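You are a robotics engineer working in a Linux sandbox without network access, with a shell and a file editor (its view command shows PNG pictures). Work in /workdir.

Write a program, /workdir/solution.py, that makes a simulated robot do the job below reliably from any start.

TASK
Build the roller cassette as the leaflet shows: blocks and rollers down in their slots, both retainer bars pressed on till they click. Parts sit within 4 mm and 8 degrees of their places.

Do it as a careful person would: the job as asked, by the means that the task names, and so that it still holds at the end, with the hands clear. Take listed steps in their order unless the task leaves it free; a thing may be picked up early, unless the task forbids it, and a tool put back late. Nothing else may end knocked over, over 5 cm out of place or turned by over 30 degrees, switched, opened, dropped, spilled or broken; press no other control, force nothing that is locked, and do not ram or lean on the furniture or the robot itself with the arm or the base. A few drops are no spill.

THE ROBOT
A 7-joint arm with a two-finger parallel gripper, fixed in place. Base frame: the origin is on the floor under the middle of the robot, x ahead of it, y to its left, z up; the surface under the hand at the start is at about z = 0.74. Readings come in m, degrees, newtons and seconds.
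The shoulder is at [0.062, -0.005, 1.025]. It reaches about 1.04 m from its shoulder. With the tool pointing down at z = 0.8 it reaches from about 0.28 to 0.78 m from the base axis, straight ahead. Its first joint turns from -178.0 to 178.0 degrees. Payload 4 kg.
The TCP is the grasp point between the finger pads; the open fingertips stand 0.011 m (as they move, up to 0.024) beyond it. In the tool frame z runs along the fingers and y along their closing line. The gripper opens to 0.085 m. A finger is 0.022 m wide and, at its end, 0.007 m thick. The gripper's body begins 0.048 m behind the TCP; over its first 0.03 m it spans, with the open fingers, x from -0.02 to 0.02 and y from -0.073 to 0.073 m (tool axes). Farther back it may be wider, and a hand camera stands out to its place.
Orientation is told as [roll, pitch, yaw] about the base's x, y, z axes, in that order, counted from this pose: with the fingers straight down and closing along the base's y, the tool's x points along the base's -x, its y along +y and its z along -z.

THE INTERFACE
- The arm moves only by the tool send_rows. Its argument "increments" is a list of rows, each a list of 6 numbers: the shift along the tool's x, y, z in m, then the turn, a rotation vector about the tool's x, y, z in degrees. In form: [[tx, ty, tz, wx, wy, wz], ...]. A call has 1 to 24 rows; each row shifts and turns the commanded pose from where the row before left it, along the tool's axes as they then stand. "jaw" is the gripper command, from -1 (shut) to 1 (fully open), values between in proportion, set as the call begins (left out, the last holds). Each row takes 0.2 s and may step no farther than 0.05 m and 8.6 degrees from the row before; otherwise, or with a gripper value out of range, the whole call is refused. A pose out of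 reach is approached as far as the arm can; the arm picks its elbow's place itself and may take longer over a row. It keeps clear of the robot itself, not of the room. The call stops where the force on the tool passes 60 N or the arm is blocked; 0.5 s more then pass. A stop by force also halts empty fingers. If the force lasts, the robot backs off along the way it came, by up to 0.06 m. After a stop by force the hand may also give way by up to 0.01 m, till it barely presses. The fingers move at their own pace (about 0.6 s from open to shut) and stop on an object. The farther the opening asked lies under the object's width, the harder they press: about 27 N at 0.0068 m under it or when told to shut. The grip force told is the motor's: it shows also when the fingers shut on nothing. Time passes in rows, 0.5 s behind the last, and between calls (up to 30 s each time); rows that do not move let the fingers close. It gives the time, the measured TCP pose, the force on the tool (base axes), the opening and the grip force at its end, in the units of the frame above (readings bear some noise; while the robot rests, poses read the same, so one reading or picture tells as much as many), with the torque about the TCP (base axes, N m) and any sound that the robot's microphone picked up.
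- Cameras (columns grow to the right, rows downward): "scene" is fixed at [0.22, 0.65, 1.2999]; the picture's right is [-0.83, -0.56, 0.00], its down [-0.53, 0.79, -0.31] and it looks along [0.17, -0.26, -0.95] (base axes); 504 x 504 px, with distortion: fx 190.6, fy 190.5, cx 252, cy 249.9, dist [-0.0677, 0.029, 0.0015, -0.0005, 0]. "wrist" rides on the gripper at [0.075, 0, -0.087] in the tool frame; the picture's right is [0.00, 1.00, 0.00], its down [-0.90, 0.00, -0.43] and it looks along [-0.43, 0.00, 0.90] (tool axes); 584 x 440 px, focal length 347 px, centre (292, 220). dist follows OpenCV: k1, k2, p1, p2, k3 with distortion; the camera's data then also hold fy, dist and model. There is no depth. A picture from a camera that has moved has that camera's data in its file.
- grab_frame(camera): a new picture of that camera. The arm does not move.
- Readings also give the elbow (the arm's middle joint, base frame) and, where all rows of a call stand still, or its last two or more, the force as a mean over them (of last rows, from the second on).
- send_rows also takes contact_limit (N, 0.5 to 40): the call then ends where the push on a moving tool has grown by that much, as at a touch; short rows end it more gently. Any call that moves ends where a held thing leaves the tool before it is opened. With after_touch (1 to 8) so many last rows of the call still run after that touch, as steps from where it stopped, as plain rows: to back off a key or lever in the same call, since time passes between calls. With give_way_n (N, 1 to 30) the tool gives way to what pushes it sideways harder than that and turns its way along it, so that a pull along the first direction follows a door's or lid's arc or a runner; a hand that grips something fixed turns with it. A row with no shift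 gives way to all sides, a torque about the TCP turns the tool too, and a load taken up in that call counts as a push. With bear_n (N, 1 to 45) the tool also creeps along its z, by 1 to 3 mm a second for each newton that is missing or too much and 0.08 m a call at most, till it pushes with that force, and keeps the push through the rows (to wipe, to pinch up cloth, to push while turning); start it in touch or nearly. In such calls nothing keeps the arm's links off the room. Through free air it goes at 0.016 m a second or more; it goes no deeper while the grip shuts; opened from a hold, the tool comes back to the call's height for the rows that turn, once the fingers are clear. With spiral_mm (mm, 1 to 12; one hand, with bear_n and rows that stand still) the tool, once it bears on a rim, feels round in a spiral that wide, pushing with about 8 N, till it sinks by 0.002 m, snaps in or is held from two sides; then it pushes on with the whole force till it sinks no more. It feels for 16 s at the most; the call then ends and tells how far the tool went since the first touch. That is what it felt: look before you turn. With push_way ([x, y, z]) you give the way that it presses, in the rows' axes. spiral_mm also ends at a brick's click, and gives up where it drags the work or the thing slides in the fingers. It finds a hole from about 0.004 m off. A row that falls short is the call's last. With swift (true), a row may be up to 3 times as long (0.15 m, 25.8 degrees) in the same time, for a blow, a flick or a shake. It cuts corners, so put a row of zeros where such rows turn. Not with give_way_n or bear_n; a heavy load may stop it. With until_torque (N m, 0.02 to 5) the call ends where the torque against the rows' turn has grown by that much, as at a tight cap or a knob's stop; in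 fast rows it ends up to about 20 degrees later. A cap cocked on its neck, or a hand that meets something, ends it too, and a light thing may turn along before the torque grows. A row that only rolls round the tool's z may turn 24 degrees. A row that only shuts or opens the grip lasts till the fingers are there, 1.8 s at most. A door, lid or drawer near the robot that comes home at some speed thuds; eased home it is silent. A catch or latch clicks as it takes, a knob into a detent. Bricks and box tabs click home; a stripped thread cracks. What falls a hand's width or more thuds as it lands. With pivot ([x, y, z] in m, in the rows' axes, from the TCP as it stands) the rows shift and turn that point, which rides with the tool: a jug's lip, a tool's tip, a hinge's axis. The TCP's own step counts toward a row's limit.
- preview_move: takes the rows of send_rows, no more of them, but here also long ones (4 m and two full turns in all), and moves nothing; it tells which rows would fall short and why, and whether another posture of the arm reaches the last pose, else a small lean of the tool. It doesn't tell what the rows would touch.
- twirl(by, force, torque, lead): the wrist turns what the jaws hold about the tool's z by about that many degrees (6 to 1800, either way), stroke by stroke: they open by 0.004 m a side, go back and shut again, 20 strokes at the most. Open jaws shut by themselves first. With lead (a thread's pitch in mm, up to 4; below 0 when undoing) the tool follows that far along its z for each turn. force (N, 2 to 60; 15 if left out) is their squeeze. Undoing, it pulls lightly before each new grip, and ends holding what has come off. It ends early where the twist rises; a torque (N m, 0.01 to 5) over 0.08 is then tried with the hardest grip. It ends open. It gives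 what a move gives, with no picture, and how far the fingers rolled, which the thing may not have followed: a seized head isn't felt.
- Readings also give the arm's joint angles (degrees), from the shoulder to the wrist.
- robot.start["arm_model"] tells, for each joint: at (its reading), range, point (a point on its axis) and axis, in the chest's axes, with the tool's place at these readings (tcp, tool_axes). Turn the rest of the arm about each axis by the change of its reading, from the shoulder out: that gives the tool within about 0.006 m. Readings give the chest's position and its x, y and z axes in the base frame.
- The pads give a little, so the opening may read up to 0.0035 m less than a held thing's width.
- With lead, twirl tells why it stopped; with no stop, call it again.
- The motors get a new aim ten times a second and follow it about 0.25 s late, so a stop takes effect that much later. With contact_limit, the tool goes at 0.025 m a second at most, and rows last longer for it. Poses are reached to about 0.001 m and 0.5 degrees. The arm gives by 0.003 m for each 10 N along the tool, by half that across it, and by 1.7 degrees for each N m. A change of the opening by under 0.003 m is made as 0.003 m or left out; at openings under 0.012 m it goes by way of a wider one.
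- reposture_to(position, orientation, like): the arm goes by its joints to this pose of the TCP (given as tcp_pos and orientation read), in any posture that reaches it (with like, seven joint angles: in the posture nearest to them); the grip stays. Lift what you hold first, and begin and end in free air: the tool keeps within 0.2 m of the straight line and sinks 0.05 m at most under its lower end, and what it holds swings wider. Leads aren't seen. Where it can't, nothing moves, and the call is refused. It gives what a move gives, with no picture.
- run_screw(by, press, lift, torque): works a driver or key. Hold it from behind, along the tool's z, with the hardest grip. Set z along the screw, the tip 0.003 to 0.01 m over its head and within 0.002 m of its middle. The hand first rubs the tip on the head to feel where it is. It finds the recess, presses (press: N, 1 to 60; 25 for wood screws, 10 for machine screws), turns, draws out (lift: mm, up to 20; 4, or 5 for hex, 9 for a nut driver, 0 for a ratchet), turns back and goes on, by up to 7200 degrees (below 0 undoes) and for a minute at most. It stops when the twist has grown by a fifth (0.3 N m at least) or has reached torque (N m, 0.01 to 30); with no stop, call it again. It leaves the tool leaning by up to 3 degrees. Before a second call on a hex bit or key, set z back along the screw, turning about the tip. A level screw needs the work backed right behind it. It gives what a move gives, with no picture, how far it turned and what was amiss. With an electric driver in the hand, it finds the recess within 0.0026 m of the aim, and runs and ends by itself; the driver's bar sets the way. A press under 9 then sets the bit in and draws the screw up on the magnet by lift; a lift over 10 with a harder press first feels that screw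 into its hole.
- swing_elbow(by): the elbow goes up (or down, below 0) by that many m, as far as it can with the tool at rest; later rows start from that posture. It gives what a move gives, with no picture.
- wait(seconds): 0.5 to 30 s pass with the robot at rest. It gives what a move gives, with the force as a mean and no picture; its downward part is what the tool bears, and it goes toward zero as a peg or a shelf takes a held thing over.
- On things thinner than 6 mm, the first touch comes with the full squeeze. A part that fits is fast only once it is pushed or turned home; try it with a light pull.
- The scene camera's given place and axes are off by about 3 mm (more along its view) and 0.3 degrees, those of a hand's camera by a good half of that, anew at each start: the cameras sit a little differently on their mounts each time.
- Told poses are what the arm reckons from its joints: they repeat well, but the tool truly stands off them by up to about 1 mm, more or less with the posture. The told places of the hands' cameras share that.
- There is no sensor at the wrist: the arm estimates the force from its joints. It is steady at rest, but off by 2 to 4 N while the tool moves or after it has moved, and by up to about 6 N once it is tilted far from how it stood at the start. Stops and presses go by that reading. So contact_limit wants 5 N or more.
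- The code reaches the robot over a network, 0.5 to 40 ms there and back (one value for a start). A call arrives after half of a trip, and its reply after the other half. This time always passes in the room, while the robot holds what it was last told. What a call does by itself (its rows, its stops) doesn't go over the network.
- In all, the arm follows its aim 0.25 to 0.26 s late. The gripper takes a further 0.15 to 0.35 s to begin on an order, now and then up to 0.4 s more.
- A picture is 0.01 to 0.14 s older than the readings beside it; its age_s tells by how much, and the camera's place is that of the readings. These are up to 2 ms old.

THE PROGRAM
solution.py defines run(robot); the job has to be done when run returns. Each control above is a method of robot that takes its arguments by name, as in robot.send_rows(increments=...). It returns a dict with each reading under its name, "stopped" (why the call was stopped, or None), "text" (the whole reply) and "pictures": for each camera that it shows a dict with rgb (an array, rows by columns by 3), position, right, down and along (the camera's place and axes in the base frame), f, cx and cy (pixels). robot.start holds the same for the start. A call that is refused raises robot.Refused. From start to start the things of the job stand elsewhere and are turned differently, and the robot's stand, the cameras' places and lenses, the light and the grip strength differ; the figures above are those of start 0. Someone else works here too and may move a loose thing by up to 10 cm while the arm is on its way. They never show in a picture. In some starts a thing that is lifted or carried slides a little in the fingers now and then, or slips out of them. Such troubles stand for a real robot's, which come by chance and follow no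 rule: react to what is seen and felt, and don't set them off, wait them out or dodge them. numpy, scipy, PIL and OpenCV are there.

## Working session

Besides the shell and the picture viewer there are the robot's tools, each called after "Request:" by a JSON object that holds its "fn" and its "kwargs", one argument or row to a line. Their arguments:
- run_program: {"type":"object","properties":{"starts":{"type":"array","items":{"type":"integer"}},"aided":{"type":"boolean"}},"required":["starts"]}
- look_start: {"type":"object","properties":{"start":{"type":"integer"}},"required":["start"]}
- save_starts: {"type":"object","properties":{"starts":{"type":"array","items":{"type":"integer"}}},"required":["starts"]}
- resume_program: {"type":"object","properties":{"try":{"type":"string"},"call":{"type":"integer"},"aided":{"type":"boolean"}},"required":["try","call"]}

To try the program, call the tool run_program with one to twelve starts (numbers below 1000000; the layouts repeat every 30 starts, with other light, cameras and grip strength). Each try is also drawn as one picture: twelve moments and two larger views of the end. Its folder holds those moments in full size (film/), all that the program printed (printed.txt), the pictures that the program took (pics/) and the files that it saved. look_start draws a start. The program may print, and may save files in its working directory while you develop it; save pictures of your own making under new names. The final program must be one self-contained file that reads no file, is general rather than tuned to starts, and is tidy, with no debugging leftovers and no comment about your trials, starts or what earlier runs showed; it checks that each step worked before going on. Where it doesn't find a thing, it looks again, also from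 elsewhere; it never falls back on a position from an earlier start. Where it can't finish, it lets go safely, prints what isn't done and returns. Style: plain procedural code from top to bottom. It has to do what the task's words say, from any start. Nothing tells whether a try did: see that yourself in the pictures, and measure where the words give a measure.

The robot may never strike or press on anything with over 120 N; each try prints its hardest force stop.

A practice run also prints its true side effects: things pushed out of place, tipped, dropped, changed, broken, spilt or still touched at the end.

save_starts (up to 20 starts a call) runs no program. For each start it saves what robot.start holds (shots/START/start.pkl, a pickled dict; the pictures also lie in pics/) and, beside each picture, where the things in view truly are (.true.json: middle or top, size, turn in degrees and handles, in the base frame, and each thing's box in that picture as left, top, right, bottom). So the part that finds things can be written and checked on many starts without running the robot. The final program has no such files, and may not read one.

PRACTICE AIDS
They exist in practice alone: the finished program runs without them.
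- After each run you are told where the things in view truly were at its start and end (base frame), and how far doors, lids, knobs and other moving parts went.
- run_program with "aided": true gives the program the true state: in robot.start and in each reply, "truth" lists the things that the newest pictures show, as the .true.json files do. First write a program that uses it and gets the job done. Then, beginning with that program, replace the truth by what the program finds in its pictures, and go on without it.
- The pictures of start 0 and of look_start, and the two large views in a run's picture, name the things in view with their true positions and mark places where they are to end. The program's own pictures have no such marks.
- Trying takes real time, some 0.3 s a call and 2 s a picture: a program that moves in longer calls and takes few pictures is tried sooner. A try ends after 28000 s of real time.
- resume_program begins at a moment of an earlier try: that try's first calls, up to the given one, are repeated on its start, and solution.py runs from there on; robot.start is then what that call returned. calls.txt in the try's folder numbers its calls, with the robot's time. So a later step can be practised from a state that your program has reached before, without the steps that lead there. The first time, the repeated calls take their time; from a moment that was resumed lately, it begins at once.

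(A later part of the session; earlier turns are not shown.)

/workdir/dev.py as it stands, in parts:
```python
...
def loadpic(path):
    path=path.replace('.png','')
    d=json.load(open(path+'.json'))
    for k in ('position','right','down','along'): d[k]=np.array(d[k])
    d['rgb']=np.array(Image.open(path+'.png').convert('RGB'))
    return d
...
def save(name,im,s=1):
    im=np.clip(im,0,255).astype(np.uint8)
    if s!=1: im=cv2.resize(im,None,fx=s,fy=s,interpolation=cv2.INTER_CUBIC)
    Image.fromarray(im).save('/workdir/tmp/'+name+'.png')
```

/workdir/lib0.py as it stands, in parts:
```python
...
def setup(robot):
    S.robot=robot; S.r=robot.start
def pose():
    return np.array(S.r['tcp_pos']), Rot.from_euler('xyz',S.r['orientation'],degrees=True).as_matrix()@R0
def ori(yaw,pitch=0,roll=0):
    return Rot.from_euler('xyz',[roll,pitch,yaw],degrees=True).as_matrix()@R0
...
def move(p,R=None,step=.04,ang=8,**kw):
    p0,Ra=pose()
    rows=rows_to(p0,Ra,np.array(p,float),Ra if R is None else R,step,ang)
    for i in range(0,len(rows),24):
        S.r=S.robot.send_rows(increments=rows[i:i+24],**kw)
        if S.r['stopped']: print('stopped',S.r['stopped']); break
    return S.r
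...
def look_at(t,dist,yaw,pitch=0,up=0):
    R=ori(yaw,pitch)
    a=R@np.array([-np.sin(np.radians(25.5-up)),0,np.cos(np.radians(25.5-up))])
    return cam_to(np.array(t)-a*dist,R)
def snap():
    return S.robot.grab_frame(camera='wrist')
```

Request:
{"fn": "run_program", "kwargs": {
  "starts": [6],
  "aided": true
}}

```text
start 6: the program ran to its end; ended at 22 s after 20 calls; force stops 0; side effects: none; picture: runs/004_start6/film.png
truly, at the start (base frame, m): cassette frame middle [0.357, 0.561, 0.787], turned -134.0 degrees; low bearing block middle [0.18, 0.463, 0.747], turned -59.0 degrees; low bearing block middle [0.25, 0.408, 0.747], turned -142.0 degrees; low bearing block middle [0.466, 0.129, 0.747], turned -92.0 degrees; low bearing block middle [0.491, 0.22, 0.747], turned -110.0 degrees; tall bearing block middle [0.398, 0.277, 0.753], turned -124.0 degrees; tall bearing block middle [0.35, 0.304, 0.753], turned 35.0 degrees; tall bearing block middle [0.535, 0.195, 0.753], turned 72.0 degrees; tall bearing block middle [0.527, 0.317, 0.753], turned 153.0 degrees; metal roller middle [0.042, 0.689, 0.77], turned -76.0 degrees; rubber roller middle [0.091, 0.702, 0.77], turned -76.0 degrees; metal roller middle [0.139, 0.714, 0.77], turned -76.0 degrees; rubber roller middle [0.188, 0.727, 0.77], turned -76.0 degrees; adhesive roll middle [0.246, 0.742, 0.77], turned -76.0 degrees; retainer bar middle [0.439, 0.399, 0.749], turned 10.0 degrees; retainer bar middle [0.618, 0.346, 0.749], turned -50.0 degrees
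truly, at the end (base frame, m): cassette frame middle [0.357, 0.561, 0.787], turned -134.0 degrees; low bearing block middle [0.18, 0.463, 0.747], turned -59.0 degrees; low bearing block middle [0.25, 0.408, 0.747], turned -142.0 degrees; low bearing block middle [0.466, 0.129, 0.747], turned -92.0 degrees; low bearing block middle [0.491, 0.22, 0.747], turned -110.0 degrees; tall bearing block middle [0.398, 0.277, 0.753], turned -124.0 degrees; tall bearing block middle [0.35, 0.304, 0.753], turned 35.0 degrees; tall bearing block middle [0.535, 0.195, 0.753], turned 72.0 degrees; tall bearing block middle [0.527, 0.317, 0.753], turned 153.0 degrees; metal roller middle [0.042, 0.689, 0.77], turned -76.0 degrees; rubber roller middle [0.091, 0.702, 0.77], turned -76.0 degrees; metal roller middle [0.139, 0.714, 0.77], turned -76.0 degrees; rubber roller middle [0.188, 0.727, 0.77], turned -76.0 degrees; adhesive roll middle [0.246, 0.742, 0.77], turned -76.0 degrees; retainer bar middle [0.439, 0.399, 0.749], turned 10.0 degrees; retainer bar middle [0.618, 0.346, 0.749], turned -50.0 degrees
time_s: 2.4
tcp_pos: [0.4694, 0.6197, 1.0375]
orientation: [-0.2, -34.2, 38.5]
contact_force: [-0.5, 0.8, 0.7]
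torque: [-0.07, -0.11, 0.19]
finger_gap: 0.0853
grip_force: 0.1
joint angles: [59.6, 40.2, -4.8, 59.7, 21.6, 50.2, 146.5]
elbow: [0.2022, 0.2309, 1.3461]
joints allow a turn about the tool's z of: [360.0, -40.0]
chest position: [-0.0002, -0.0001, 1.0245]
chest axes: [[1.0, 0.0, 0.0], [0.0, 1.0, 0.0], [0.0, 0.0, 1.0]]
dict_keys([])
taken dict_keys(['stopped', 'text', 'taken', 'truth', 'pictures'])
[0.4955, 0.7302, 1.0304] [0.1, -34.8, 38.3] 5.1
[0.5041, 0.7285, 1.029] [0.2, -35.0, 38.8] 6.7
[0.6101, 0.6672, 1.0251] [0.2, -35.4, 38.4] 10.1
[0.5807, 0.6975, 1.0063] [0.2, -35.7, 38.4] 13.2
[0.5737, 0.7019, 0.9455] [0.1, -34.5, 38.5] 14.5
[0.6619, 0.5935, 0.9432] [0.1, -34.6, 38.4] 16.6
[0.4508, 0.7838, 0.8716] [-0.1, -34.6, 38.4] 18.7
[0.5399, 0.6763, 0.8715] [0.2, -34.2, 38.8] 20.3
[0.6271, 0.5642, 0.871] [0.0, -34.5, 38.4] 21.7
```

```bash
cd /workdir; ls runs/004_start6 runs/004_start6/pics; cat runs/004_start6/calls.txt | cut -c1-200; python3 -c "
from dev import *
fs=sorted(glob.glob('runs/004_start6/pics/*wrist.png'))
ims=[loadpic(f)['rgb'] for f in fs]
print(len(ims))
def enh(i):
    i=i.astype(float); return 255*(i/np.percentile(i.reshape(-1,3),97,axis=0))**0.8
ims=[enh(i) for i in ims]
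save('a',ims[-10],2)
save('b',np.vstack([np.hstack(ims[-9:][i:i+3]) for i in (0,3,6)]))
"
```

```text
runs/004_start6:
calls.txt
film
film.png
pics
printed.txt
solution.py

runs/004_start6/pics:
000_scene.json
000_scene.png
000_wrist.json
000_wrist.png
002_wrist.json
002_wrist.png
005_wrist.json
005_wrist.png
007_wrist.json
007_wrist.png
009_wrist.json
009_wrist.png
012_wrist.json
012_wrist.png
014_wrist.json
014_wrist.png
016_wrist.json
016_wrist.png
019_wrist.json
019_wrist.png
021_wrist.json
021_wrist.png
023_wrist.json
023_wrist.png
1 2.4 s send_rows
2 2.4 s grab_frame
3 5.1 s send_rows
4 5.2 s grab_frame
5 6.7 s send_rows
6 6.7 s grab_frame
7 10.1 s send_rows
8 10.1 s grab_frame
9 13.2 s send_rows
10 13.2 s grab_frame
11 14.5 s send_rows
12 14.5 s grab_frame
13 16.6 s send_rows
14 16.6 s grab_frame
15 18.7 s send_rows
16 18.7 s grab_frame
17 20.3 s send_rows
18 20.3 s grab_frame
19 21.7 s send_rows
20 21.8 s grab_frame
11
```

View /workdir/tmp/b.png

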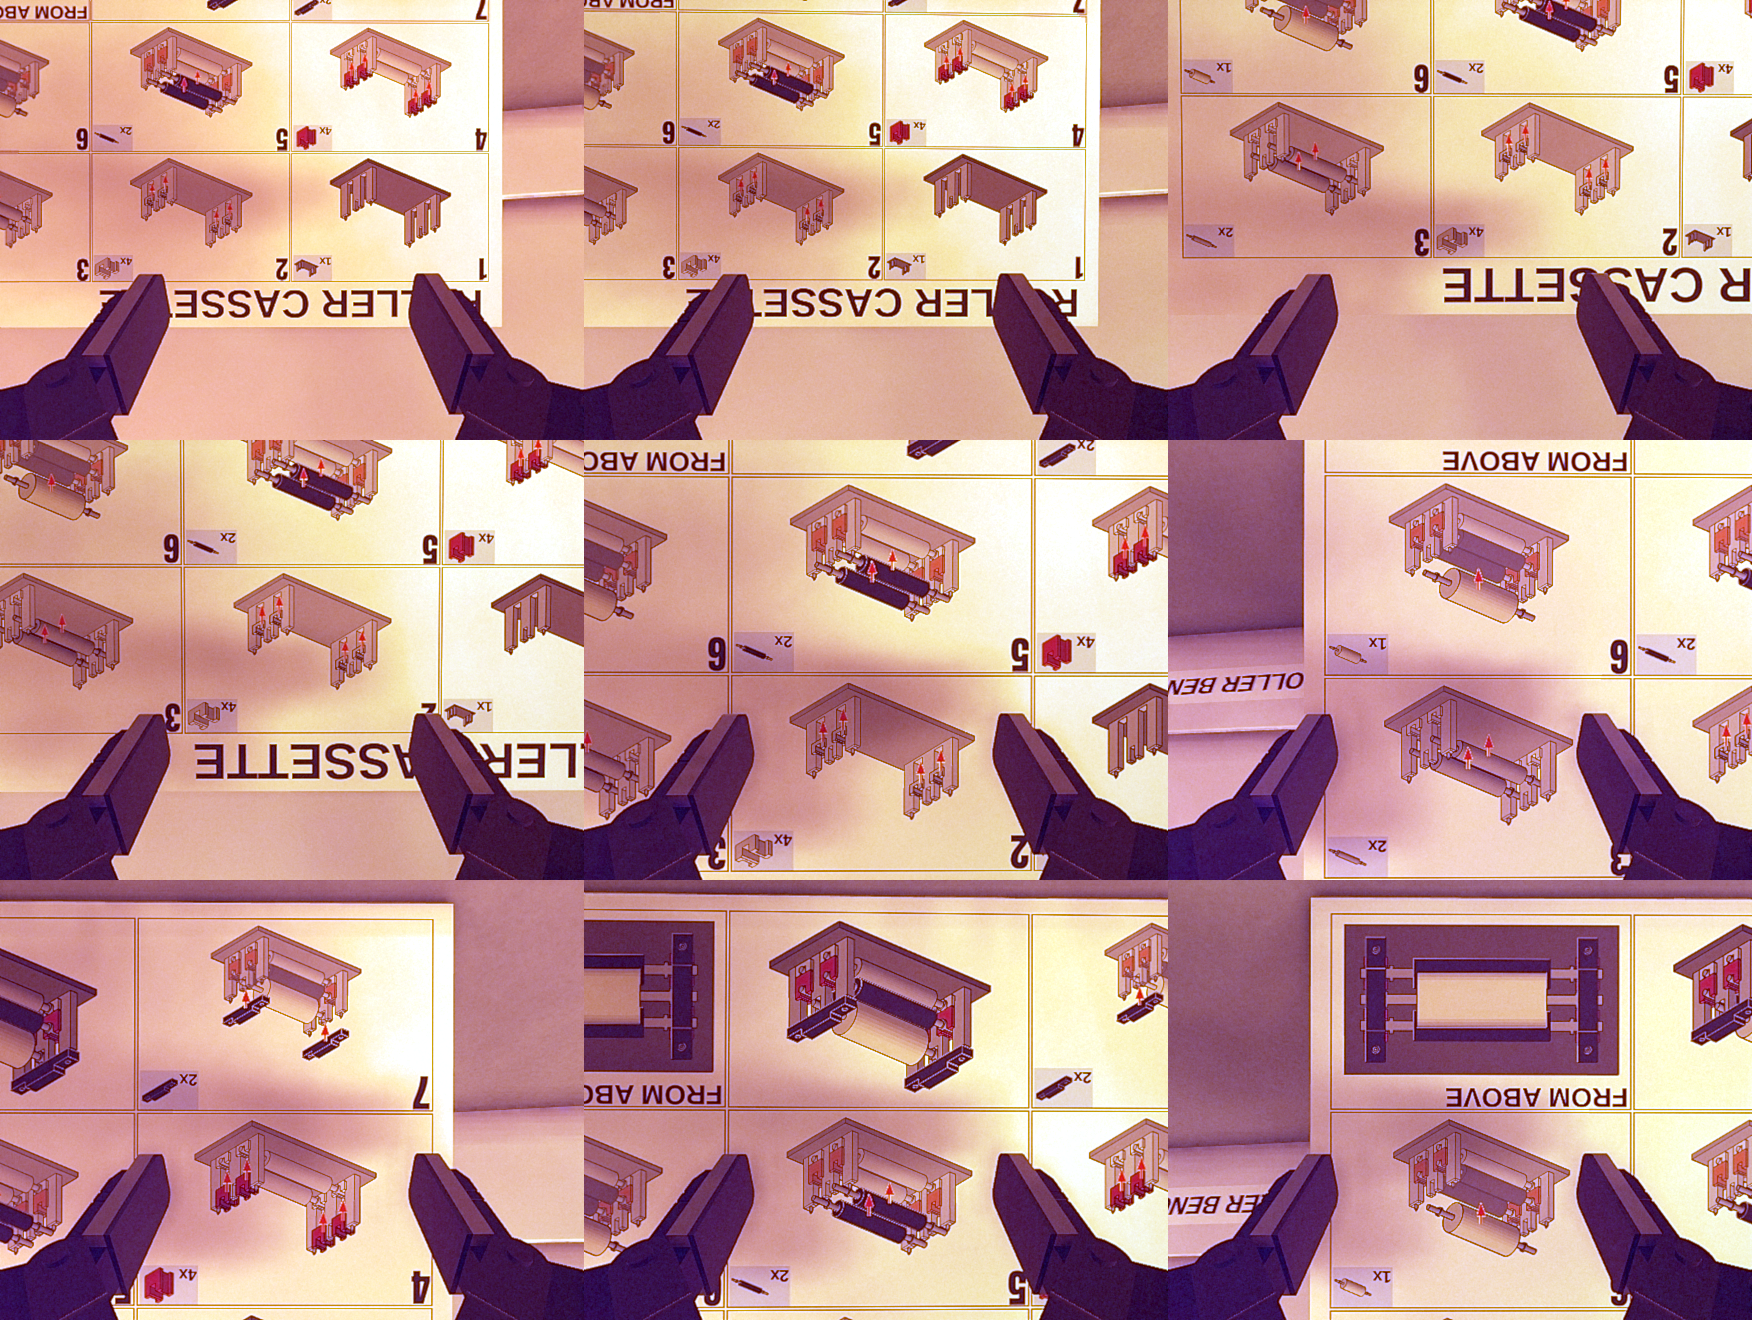

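```bash
cd /workdir; python3 -c "
from dev import *
fs=sorted(glob.glob('runs/004_start6/pics/*wrist.png'))
ims=[loadpic(f)['rgb'] for f in fs][-9:]
def enh(i):
    i=i.astype(float); return 255*(i/np.percentile(i.reshape(-1,3),97,axis=0))**0.8
def cr(k,x,y,w=240,h=200): return enh(ims[k][y:y+h,x:x+w])[::-1,::-1]
save('b',np.vstack([np.hstack([cr(7,180,25),cr(6,135,35)]),np.hstack([cr(4,145,235),cr(6,135,230)])]),3.4)
"
```

```text
(no output)
```

View /workdir/tmp/b.png

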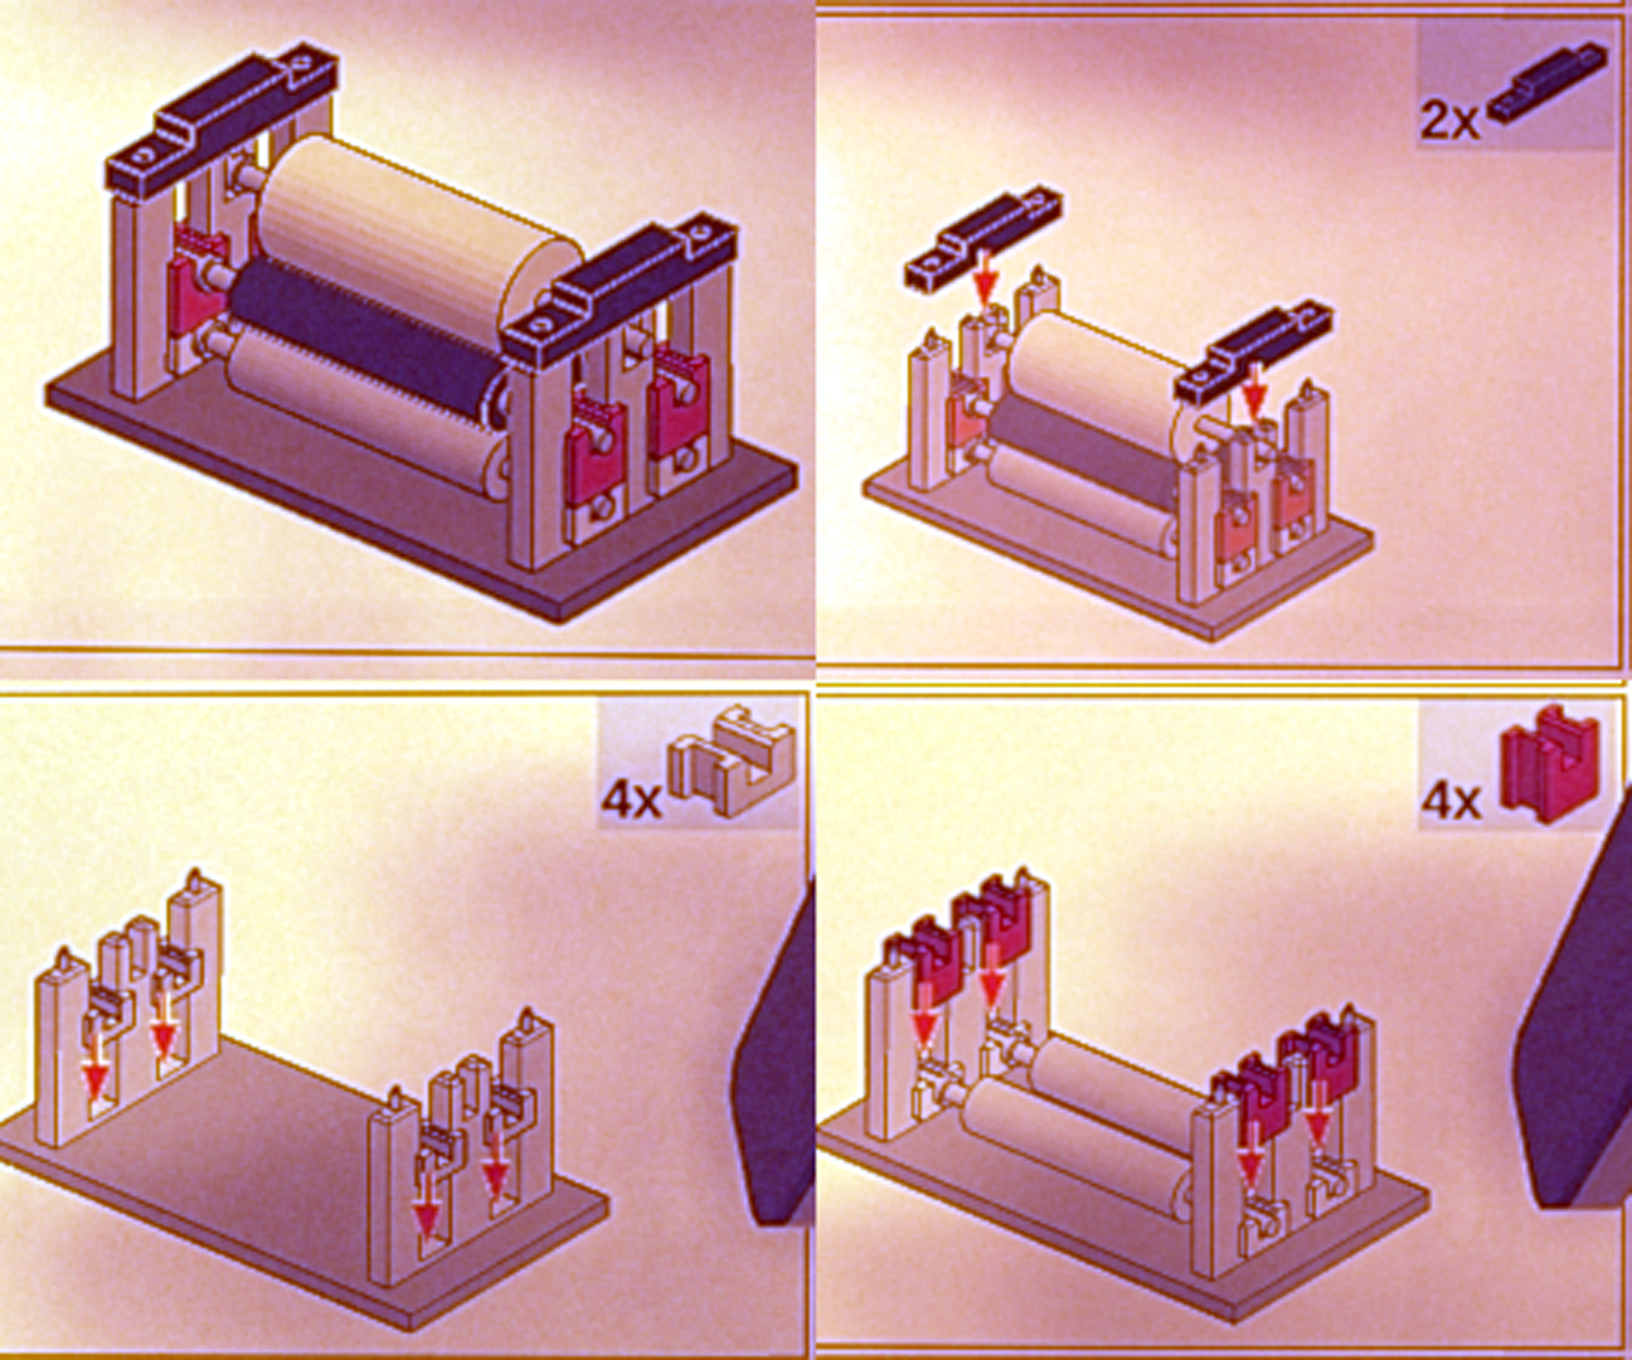

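```bash
cd /workdir; cat lib0.py > solution.py; cat >> solution.py <<'E'
def turn_to(yaw_now,yaw,p):
    n=int(np.ceil(abs(yaw-yaw_now)/120)); p0=pose()[0]
    for k in range(1,n+1): move(p0+(p-p0)*k/n,ori(yaw_now+(yaw-yaw_now)*k/n))
def run(robot):
    setup(robot)
    T=robot.start['truth']; print(T)
    import pickle
    f=np.array([0.398,0.301,0.787]); a=np.radians(-110); ex=np.array([np.cos(a),np.sin(a),0]); ey=np.array([-ex[1],ex[0],0])
    y=0
    for yaw in (-20,-65,-110,-155,-200,-245,-290):
        turn_to(y,yaw,np.array([.4,.3,1.0])); y=yaw
        r=look_at(f,.27,yaw,0,up=10); print(yaw,r['tcp_pos'],r['orientation'],r['joint angles']); snap()
        for s in (-1,1):
            r=look_at(f+s*.085*ex+[0,0,.02],.16,yaw,0,up=8); print(yaw,r['tcp_pos'],r['orientation'],r['joint angles']); snap()
        if yaw in (-110,-290):
            s=1 if yaw==-110 else -1
            move(np.array([.4,.3,1.0]))
            r=look_at(f+s*.085*ex+[0,0,.0],.17,yaw,-30,up=8); print(yaw,r['tcp_pos'],r['orientation'],r['joint angles']); snap()
            move(np.array([.4,.3,1.0]),ori(yaw))
E
```

```text
(no output)
```

Request:
{"fn": "run_program", "kwargs": {
  "starts": [27],
  "aided": true
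}}

```text
start 27: the program ran to its end; ended at 50 s after 57 calls; force stops 0; side effects: none; picture: runs/005_start27/film.png
truly, at the start (base frame, m): cassette frame middle [0.398, 0.301, 0.787], turned -110.0 degrees; low bearing block middle [0.741, 0.261, 0.747], turned -103.0 degrees; low bearing block middle [0.317, 0.423, 0.747], turned 152.0 degrees; low bearing block middle [0.52, 0.171, 0.747], turned -45.0 degrees; low bearing block middle [0.663, 0.231, 0.747], turned -162.0 degrees; tall bearing block middle [0.281, 0.385, 0.753], turned -168.0 degrees; tall bearing block middle [0.63, 0.081, 0.753], turned -2.0 degrees; tall bearing block middle [0.637, 0.32, 0.753], turned -4.0 degrees; tall bearing block middle [0.72, 0.041, 0.753], turned 34.0 degrees; metal roller middle [0.074, 0.529, 0.77], turned -65.0 degrees; rubber roller middle [0.12, 0.55, 0.77], turned -65.0 degrees; metal roller middle [0.165, 0.571, 0.77], turned -65.0 degrees; rubber roller middle [0.21, 0.592, 0.77], turned -65.0 degrees; adhesive roll middle [0.265, 0.617, 0.77], turned -65.0 degrees; retainer bar middle [0.59, 0.17, 0.749], turned -141.0 degrees; retainer bar middle [0.729, 0.153, 0.749], turned -12.0 degrees
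truly, at the end (base frame, m): cassette frame middle [0.398, 0.301, 0.787], turned -110.0 degrees; low bearing block middle [0.741, 0.261, 0.747], turned -103.0 degrees; low bearing block middle [0.317, 0.423, 0.747], turned 152.0 degrees; low bearing block middle [0.52, 0.171, 0.747], turned -45.0 degrees; low bearing block middle [0.663, 0.231, 0.747], turned -162.0 degrees; tall bearing block middle [0.281, 0.385, 0.753], turned -168.0 degrees; tall bearing block middle [0.63, 0.081, 0.753], turned -2.0 degrees; tall bearing block middle [0.637, 0.32, 0.753], turned -4.0 degrees; tall bearing block middle [0.72, 0.041, 0.753], turned 34.0 degrees; metal roller middle [0.074, 0.529, 0.77], turned -65.0 degrees; rubber roller middle [0.12, 0.55, 0.77], turned -65.0 degrees; metal roller middle [0.165, 0.571, 0.77], turned -65.0 degrees; rubber roller middle [0.21, 0.592, 0.77], turned -65.0 degrees; adhesive roll middle [0.265, 0.617, 0.77], turned -65.0 degrees; retainer bar middle [0.59, 0.17, 0.749], turned -141.0 degrees; retainer bar middle [0.729, 0.153, 0.749], turned -12.0 degrees
0.194, 0.044, 0.044], 'yaw': -65.0, 'tilt': 11, 'foot_top_z': [0.744, 0.796]}, {'name': 'retainer bar', 'centre': [0.59, 0.17, 0.749], 'size': [0.016, 0.1, 0.018], 'yaw': -141.0, 'tilt': 0, 'foot_top_z': [0.74, 0.758]}, {'name': 'retainer bar', 'centre': [0.729, 0.153, 0.749], 'size': [0.016, 0.1, 0.018], 'yaw': -12.0, 'tilt': 0, 'foot_top_z': [0.74, 0.758]}]
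-20 [0.4009, 0.3002, 0.9602] [-0.1, 0.0, -19.9] [43.7, 24.1, 3.4, 92.1, -1.5, 63.9, 120.2]
-20 [0.4521, 0.372, 0.8722] [-0.1, 0.0, -19.9] [45.7, 40.3, 4.0, 81.1, -2.9, 58.7, 119.0]
-20 [0.3937, 0.2124, 0.8727] [0.5, -0.2, -20.2] [34.7, 24.3, 3.5, 111.6, -2.3, 43.6, 129.9]
-65 [0.3996, 0.2986, 0.9603] [-0.1, 0.0, -65.0] [50.5, 24.0, 13.4, 92.7, -6.0, 64.1, 79.5]
-65 [0.439, 0.3569, 0.8725] [-0.2, -0.1, -65.0] [50.8, 38.3, 12.8, 85.8, -9.4, 57.1, 79.4]
-65 [0.3798, 0.1956, 0.8723] [0.0, 0.1, -65.0] [41.2, 22.7, 13.2, 115.2, -7.6, 42.9, 91.6]
-110 [0.3976, 0.298, 0.9595] [0.0, 0.1, -110.0] [57.5, 24.4, 23.4, 93.7, -10.6, 64.1, 38.7]
-110 [0.418, 0.3558, 0.8718] [0.3, -0.2, -110.0] [58.2, 37.2, 21.6, 89.8, -15.1, 56.0, 37.9]
-110 [0.3591, 0.1954, 0.873] [0.0, 0.3, -109.9] [51.0, 21.3, 23.6, 118.7, -12.8, 42.2, 50.8]
-110 [0.3737, 0.2376, 0.8635] [-0.3, -30.0, -110.1] [61.0, 44.9, 25.8, 86.9, -2.8, 77.6, 33.3]
-155 [0.3958, 0.2995, 0.961] [-0.3, 0.0, -154.9] [64.3, 25.4, 33.5, 93.9, -15.5, 65.2, -1.7]
-155 [0.4028, 0.3695, 0.8719] [0.2, -0.2, -155.0] [65.7, 38.5, 30.4, 90.0, -21.7, 57.8, -3.9]
-155 [0.343, 0.2101, 0.8722] [-0.2, 0.1, -154.9] [61.4, 22.0, 32.8, 119.7, -17.7, 42.8, 7.7]
-200 [0.3953, 0.3013, 0.9601] [0.1, 0.0, 159.9] [71.8, 28.0, 45.1, 93.8, -21.0, 67.1, -41.9]
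-200 [0.401, 0.3906, 0.8723] [0.2, 0.0, 159.9] [72.0, 42.2, 40.1, 87.0, -29.2, 61.8, -45.3]
-200 [0.3441, 0.2295, 0.8726] [-0.2, -0.1, 160.4] [71.2, 25.6, 43.9, 117.7, -24.9, 45.9, -32.1]
-245 [0.3975, 0.3035, 0.9588] [-0.2, -0.3, 114.8] [78.3, 31.9, 57.3, 94.0, -28.6, 69.7, -80.0]
-245 [0.4148, 0.4053, 0.8712] [0.2, 0.5, 115.3] [75.9, 47.9, 50.7, 82.4, -37.8, 68.0, -84.9]
-245 [0.3567, 0.2455, 0.8729] [-0.3, -0.5, 114.9] [77.9, 31.3, 55.2, 114.6, -33.9, 51.2, -69.5]
-290 [0.4, 0.3035, 0.9606] [0.2, 0.0, 70.2] [83.0, 37.7, 69.7, 93.2, -36.5, 75.4, -117.2]
-290 [0.4366, 0.4061, 0.8719] [-0.1, 0.2, 70.1] [77.2, 53.5, 61.3, 79.2, -46.9, 74.4, -123.7]
-290 [0.376, 0.2474, 0.8725] [-0.1, -0.3, 69.6] [81.4, 38.8, 66.7, 111.8, -42.7, 58.5, -105.2]
-290 [0.4206, 0.3658, 0.8639] [0.2, -30.2, 70.1] [62.5, 32.8, 38.2, 118.3, -81.3, 37.6, -73.5]
```

```bash
cd /workdir; python3 -c "
from dev import *
fs=sorted(glob.glob('runs/005_start27/pics/*wrist.png'))[1:]
print(list(enumerate([f[-13:-10] for f in fs])))
ims=[loadpic(f)['rgb'] for f in fs]
save('b',np.vstack([np.hstack([ims[k] for k in r]) for r in ((0,1,4),(7,8,9),(13,14,22))]))
"
```

```text
[(0, '003'), (1, '005'), (2, '008'), (3, '011'), (4, '013'), (5, '016'), (6, '019'), (7, '021'), (8, '024'), (9, '027'), (10, '032'), (11, '034'), (12, '037'), (13, '040'), (14, '042'), (15, '045'), (16, '048'), (17, '050'), (18, '053'), (19, '056'), (20, '058'), (21, '061'), (22, '064')]
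```

View /workdir/tmp/b.png

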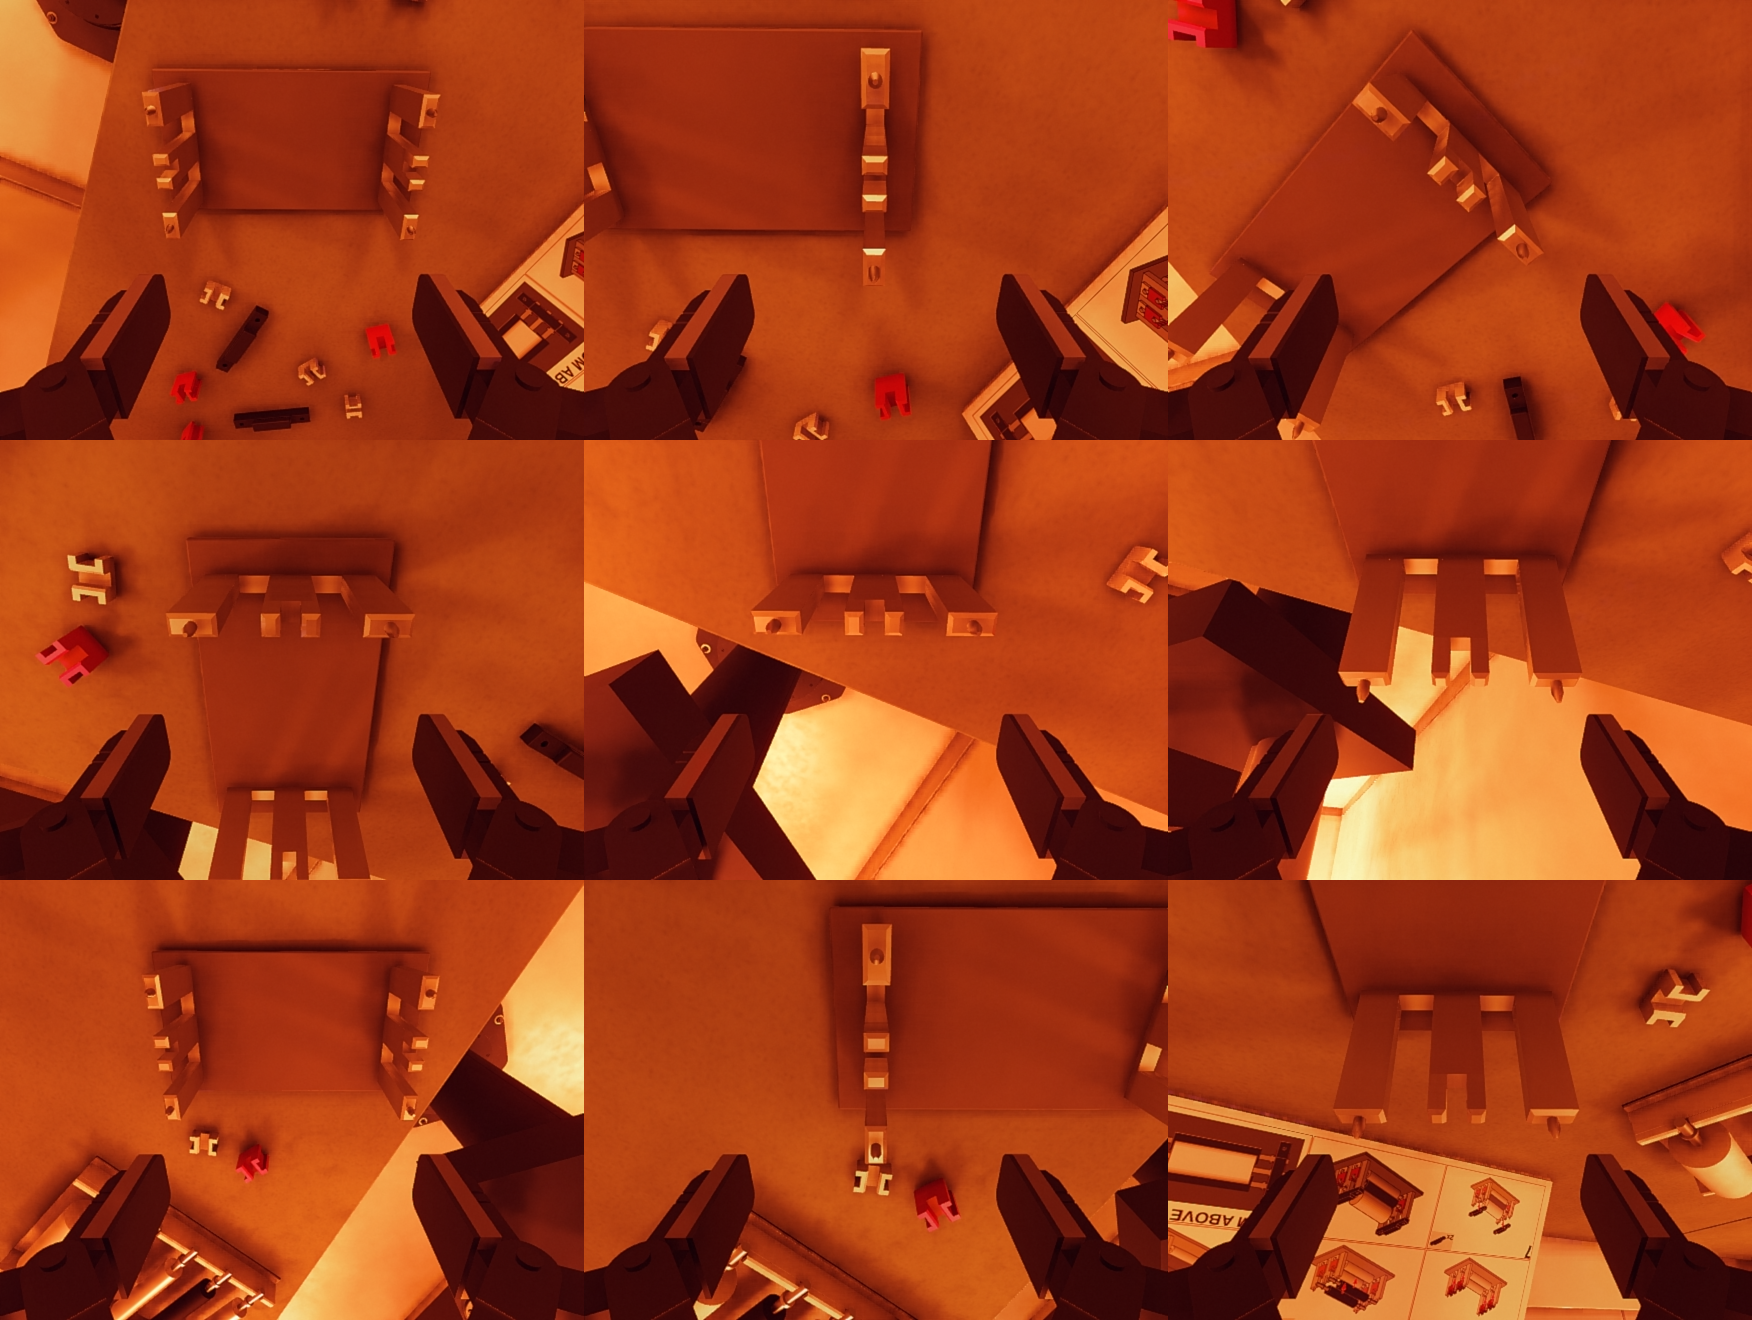

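```bash
cd /workdir; python3 -c "
from dev import *
fs=sorted(glob.glob('runs/005_start27/pics/*wrist.png'))[1:]
ims=[loadpic(f)['rgb'] for f in fs]
def g(i): return np.clip(i.astype(float).sum(2)*0.8-60,0,255)
save('b',np.vstack([g(ims[9][105:275,150:430]),g(ims[8][125:210,150:430]),g(ims[7][95:250,10:290])]),4.2)
"
```

```text
(no output)
```

View /workdir/tmp/b.png

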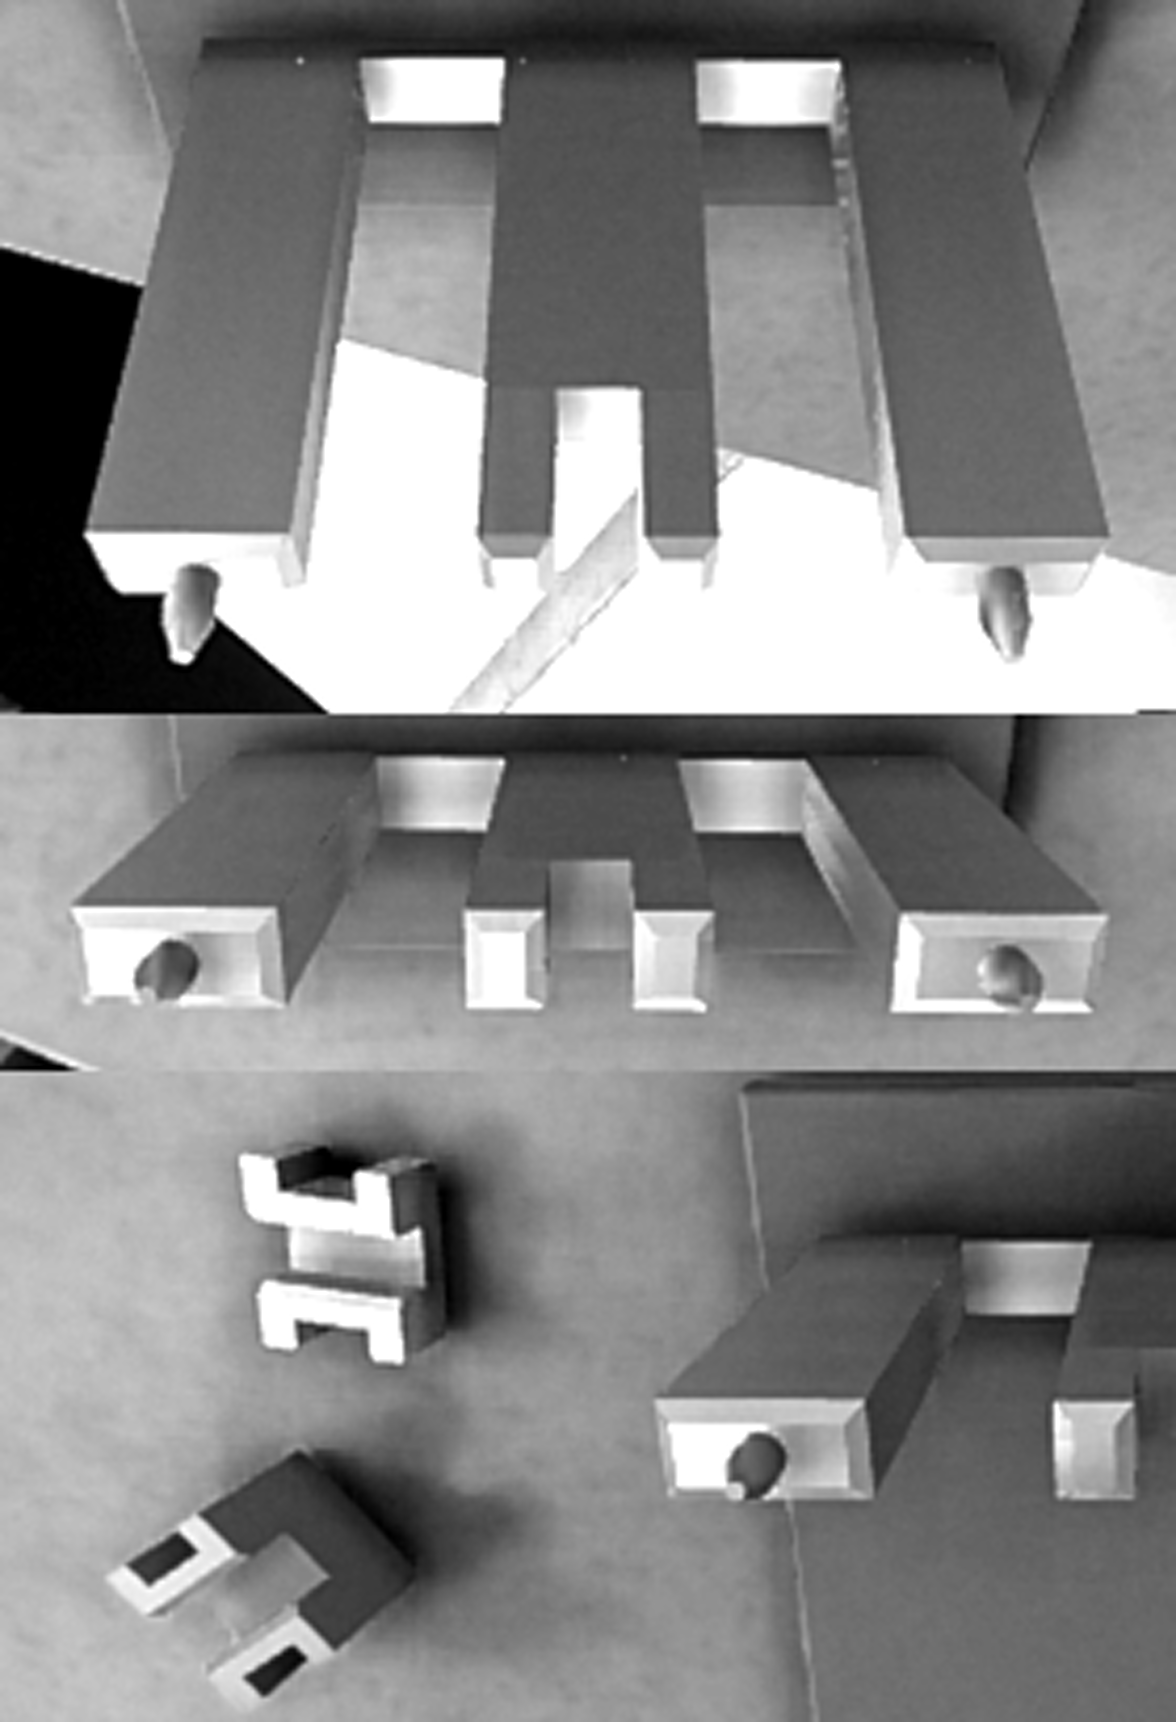

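```bash
cd /workdir; cat lib0.py > solution.py; cat >> solution.py <<'E'
def turn_to(yaw_now,yaw,p):
    n=max(1,int(np.ceil(abs(yaw-yaw_now)/120))); p0=pose()[0]
    for k in range(1,n+1): move(p0+(p-p0)*k/n,ori(yaw_now+(yaw-yaw_now)*k/n))
def run(robot):
    setup(robot)
    y=0
    for name,f,yaws,d in (('low',[0.52, 0.171, 0.747],(-45,-135,-180),.135),('tall',[0.63, 0.081, 0.753],(-182,-92,-47),.135),('bar',[0.59, 0.17, 0.749],(-51,-141,-186),.14),
         ('metal',[0.074, 0.529, 0.77],(-155,-65,25),.2),('adh',[0.24, 0.605, 0.77],(25,-65,-155),.2)):
        f=np.array(f)
        for yaw in yaws:
            turn_to(y,yaw,f+[0,0,.2]); y=yaw
            r=look_at(f,d,yaw,0,up=8); print(name,yaw,r['tcp_pos'],r['orientation'],r['joint angles']); snap()
            if yaw==yaws[1]:
                r=look_at(f,d+.02,yaw,-25,up=-4); print(name,yaw,r['tcp_pos'],r['orientation'],r['joint angles']); snap()
            move(pose()[0]+[0,0,.1])
    for j in (1,.5,0,-.25,-.5,-.75,-1):
        r=robot.send_rows(increments=[[0]*6]*4,jaw=j); print(j,r['finger_gap'],r['grip_force'],r['time_s']); snap()
E
```

```text
(no output)
```

Request:
{"fn": "run_program", "kwargs": {
  "starts": [27]
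}}

```text
start 27: the program ran to its end; ended at 102 s after 84 calls; force stops 0; side effects: none; picture: runs/006_start27/film.png
truly, at the start (base frame, m): cassette frame middle [0.398, 0.301, 0.787], turned -110.0 degrees; low bearing block middle [0.741, 0.261, 0.747], turned -103.0 degrees; low bearing block middle [0.317, 0.423, 0.747], turned 152.0 degrees; low bearing block middle [0.52, 0.171, 0.747], turned -45.0 degrees; low bearing block middle [0.663, 0.231, 0.747], turned -162.0 degrees; tall bearing block middle [0.281, 0.385, 0.753], turned -168.0 degrees; tall bearing block middle [0.63, 0.081, 0.753], turned -2.0 degrees; tall bearing block middle [0.637, 0.32, 0.753], turned -4.0 degrees; tall bearing block middle [0.72, 0.041, 0.753], turned 34.0 degrees; metal roller middle [0.074, 0.529, 0.77], turned -65.0 degrees; rubber roller middle [0.12, 0.55, 0.77], turned -65.0 degrees; metal roller middle [0.165, 0.571, 0.77], turned -65.0 degrees; rubber roller middle [0.21, 0.592, 0.77], turned -65.0 degrees; adhesive roll middle [0.265, 0.617, 0.77], turned -65.0 degrees; retainer bar middle [0.59, 0.17, 0.749], turned -141.0 degrees; retainer bar middle [0.729, 0.153, 0.749], turned -12.0 degrees
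truly, at the end (base frame, m): cassette frame middle [0.398, 0.301, 0.787], turned -110.0 degrees; low bearing block middle [0.741, 0.261, 0.747], turned -103.0 degrees; low bearing block middle [0.317, 0.423, 0.747], turned 152.0 degrees; low bearing block middle [0.663, 0.231, 0.747], turned -162.0 degrees; tall bearing block middle [0.281, 0.385, 0.753], turned -168.0 degrees; tall bearing block middle [0.637, 0.32, 0.753], turned -4.0 degrees; metal roller middle [0.074, 0.529, 0.77], turned -65.0 degrees; rubber roller middle [0.12, 0.55, 0.77], turned -65.0 degrees; metal roller middle [0.165, 0.571, 0.77], turned -65.0 degrees; rubber roller middle [0.21, 0.592, 0.77], turned -65.0 degrees; adhesive roll middle [0.265, 0.617, 0.77], turned -65.0 degrees; retainer bar middle [0.729, 0.153, 0.749], turned -12.0 degrees; roller cradle middle [0.173, 0.575, 0.756], turned -65.0 degrees; leaflet middle [0.626, 0.591, 0.873], turned -49.0 degrees
low -45 [0.5451, 0.1469, 0.7889] [0.1, -0.1, -45.0] [23.3, 44.0, 10.6, 93.4, -10.7, 43.4, 127.2]
low -135 [0.4952, 0.1454, 0.7882] [0.3, -0.2, -134.9] [38.6, 42.4, 30.5, 103.9, -30.2, 42.0, 53.5]
low -135 [0.5358, 0.1866, 0.79] [-0.2, -24.8, -134.7] [40.8, 63.0, 35.0, 62.5, -19.4, 84.0, 34.6]
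low -180 [0.4859, 0.1701, 0.7883] [0.1, -0.1, 179.9] [48.4, 45.6, 41.9, 104.1, -40.8, 46.8, 14.3]
tall -182 [0.5962, 0.0829, 0.7951] [-0.3, 0.2, 177.8] [31.9, 52.4, 42.4, 86.0, -39.8, 57.2, 19.3]
tall -92 [0.6297, 0.0463, 0.7948] [-0.1, -0.1, -92.0] [17.0, 51.3, 23.4, 78.0, -22.0, 55.3, 99.2]
tall -92 [0.6307, 0.1021, 0.7962] [0.2, -24.9, -92.2] [38.1, 61.4, 36.2, 66.2, -8.4, 66.7, 75.4]
tall -47 [0.6529, 0.0568, 0.7948] [0.1, 0.1, -47.1] [13.6, 53.2, 16.6, 71.7, -16.0, 57.3, 138.2]
bar -51 [0.6112, 0.1454, 0.7963] [0.0, 0.1, -50.9] [23.9, 50.2, 17.3, 78.4, -16.6, 53.9, 126.5]
bar -141 [0.5639, 0.1494, 0.7955] [0.2, 0.0, -141.0] [37.6, 49.1, 36.6, 89.6, -34.3, 52.8, 49.6]
bar -141 [0.61, 0.1864, 0.7947] [-0.1, -24.8, -140.6] [31.4, 73.8, 38.2, 33.9, -25.5, 101.1, 28.6]
bar -186 [0.5567, 0.1726, 0.7943] [0.0, -0.1, 173.9] [44.1, 51.6, 44.2, 89.6, -41.1, 56.2, 6.9]
metal -155 [0.0586, 0.5227, 0.8738] [-0.1, -0.1, -155.2] [99.3, 38.5, 15.7, 85.6, -11.8, 57.4, -55.6]
metal -65 [0.0793, 0.5157, 0.8741] [-0.2, 0.0, -64.7] [84.0, 37.7, -6.0, 86.3, 4.2, 56.3, 24.3]
metal -65 [0.0426, 0.5971, 0.852] [-0.1, -25.0, -64.9] [95.7, 74.4, -0.2, 16.6, 8.8, 112.6, 21.0]
metal 25 [0.0878, 0.5345, 0.8738] [-0.1, 0.4, 24.7] [79.6, 40.7, -12.4, 81.5, 9.0, 59.1, 111.0]
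adh 25 [0.2537, 0.6118, 0.8733] [0.1, -0.1, 25.5] [67.5, 54.6, -12.6, 52.5, 10.6, 73.7, 127.6]
adh -65 [0.2457, 0.5913, 0.8736] [-0.1, -0.2, -65.2] [74.5, 50.7, 4.8, 59.5, -3.9, 70.3, 44.6]
adh -65 [0.2245, 0.638, 0.8609] [0.1, -14.2, -64.8] [80.1, 74.1, 9.0, 11.8, 0.2, 105.4, 38.4]
adh -155 [0.2264, 0.5981, 0.8729] [-0.1, 0.2, -154.6] [82.3, 51.0, 18.1, 60.3, -14.8, 70.5, -40.3]
1 0.085 0.0 91.0
0.5 0.064 0.0 92.8
0 0.0421 0.1 94.6
-0.25 0.032 0.1 96.3
-0.5 0.0211 0.2 98.1
-0.75 0.0101 0.1 99.9
-1 0.0 31.8 101.7
```

```bash
cd /workdir; python3 -c "
from dev import *
fs=sorted(glob.glob('runs/006_start27/pics/*wrist.png'))[1:]
print(list(enumerate([f[-13:-10] for f in fs])))
ims=[loadpic(f)['rgb'] for f in fs]
def c(k,w=130,h=120,cy=165): return ims[k][cy-h//2:cy+h//2,292-w//2:292+w//2]
a=np.vstack([np.hstack([c(k,cy=245 if k%4==2 else 171) for k in r]) for r in ((0,1,2,3),(4,5,6,7))])
b=np.hstack([c(9,260,120,171),c(10,260,120,245)])
save('b',np.vstack([a,255*(b/255)**.6]),3.2)
save('a',np.vstack([np.hstack([ims[k] for k in r]) for r in ((12,13,14),(16,18,24))]))
"
```

```text
[(0, '003'), (1, '008'), (2, '010'), (3, '015'), (4, '020'), (5, '025'), (6, '027'), (7, '032'), (8, '036'), (9, '041'), (10, '044'), (11, '048'), (12, '054'), (13, '059'), (14, '061'), (15, '066'), (16, '071'), (17, '076'), (18, '078'), (19, '083'), (20, '086'), (21, '089'), (22, '091'), (23, '093'), (24, '096'), (25, '098'), (26, '100')]
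```

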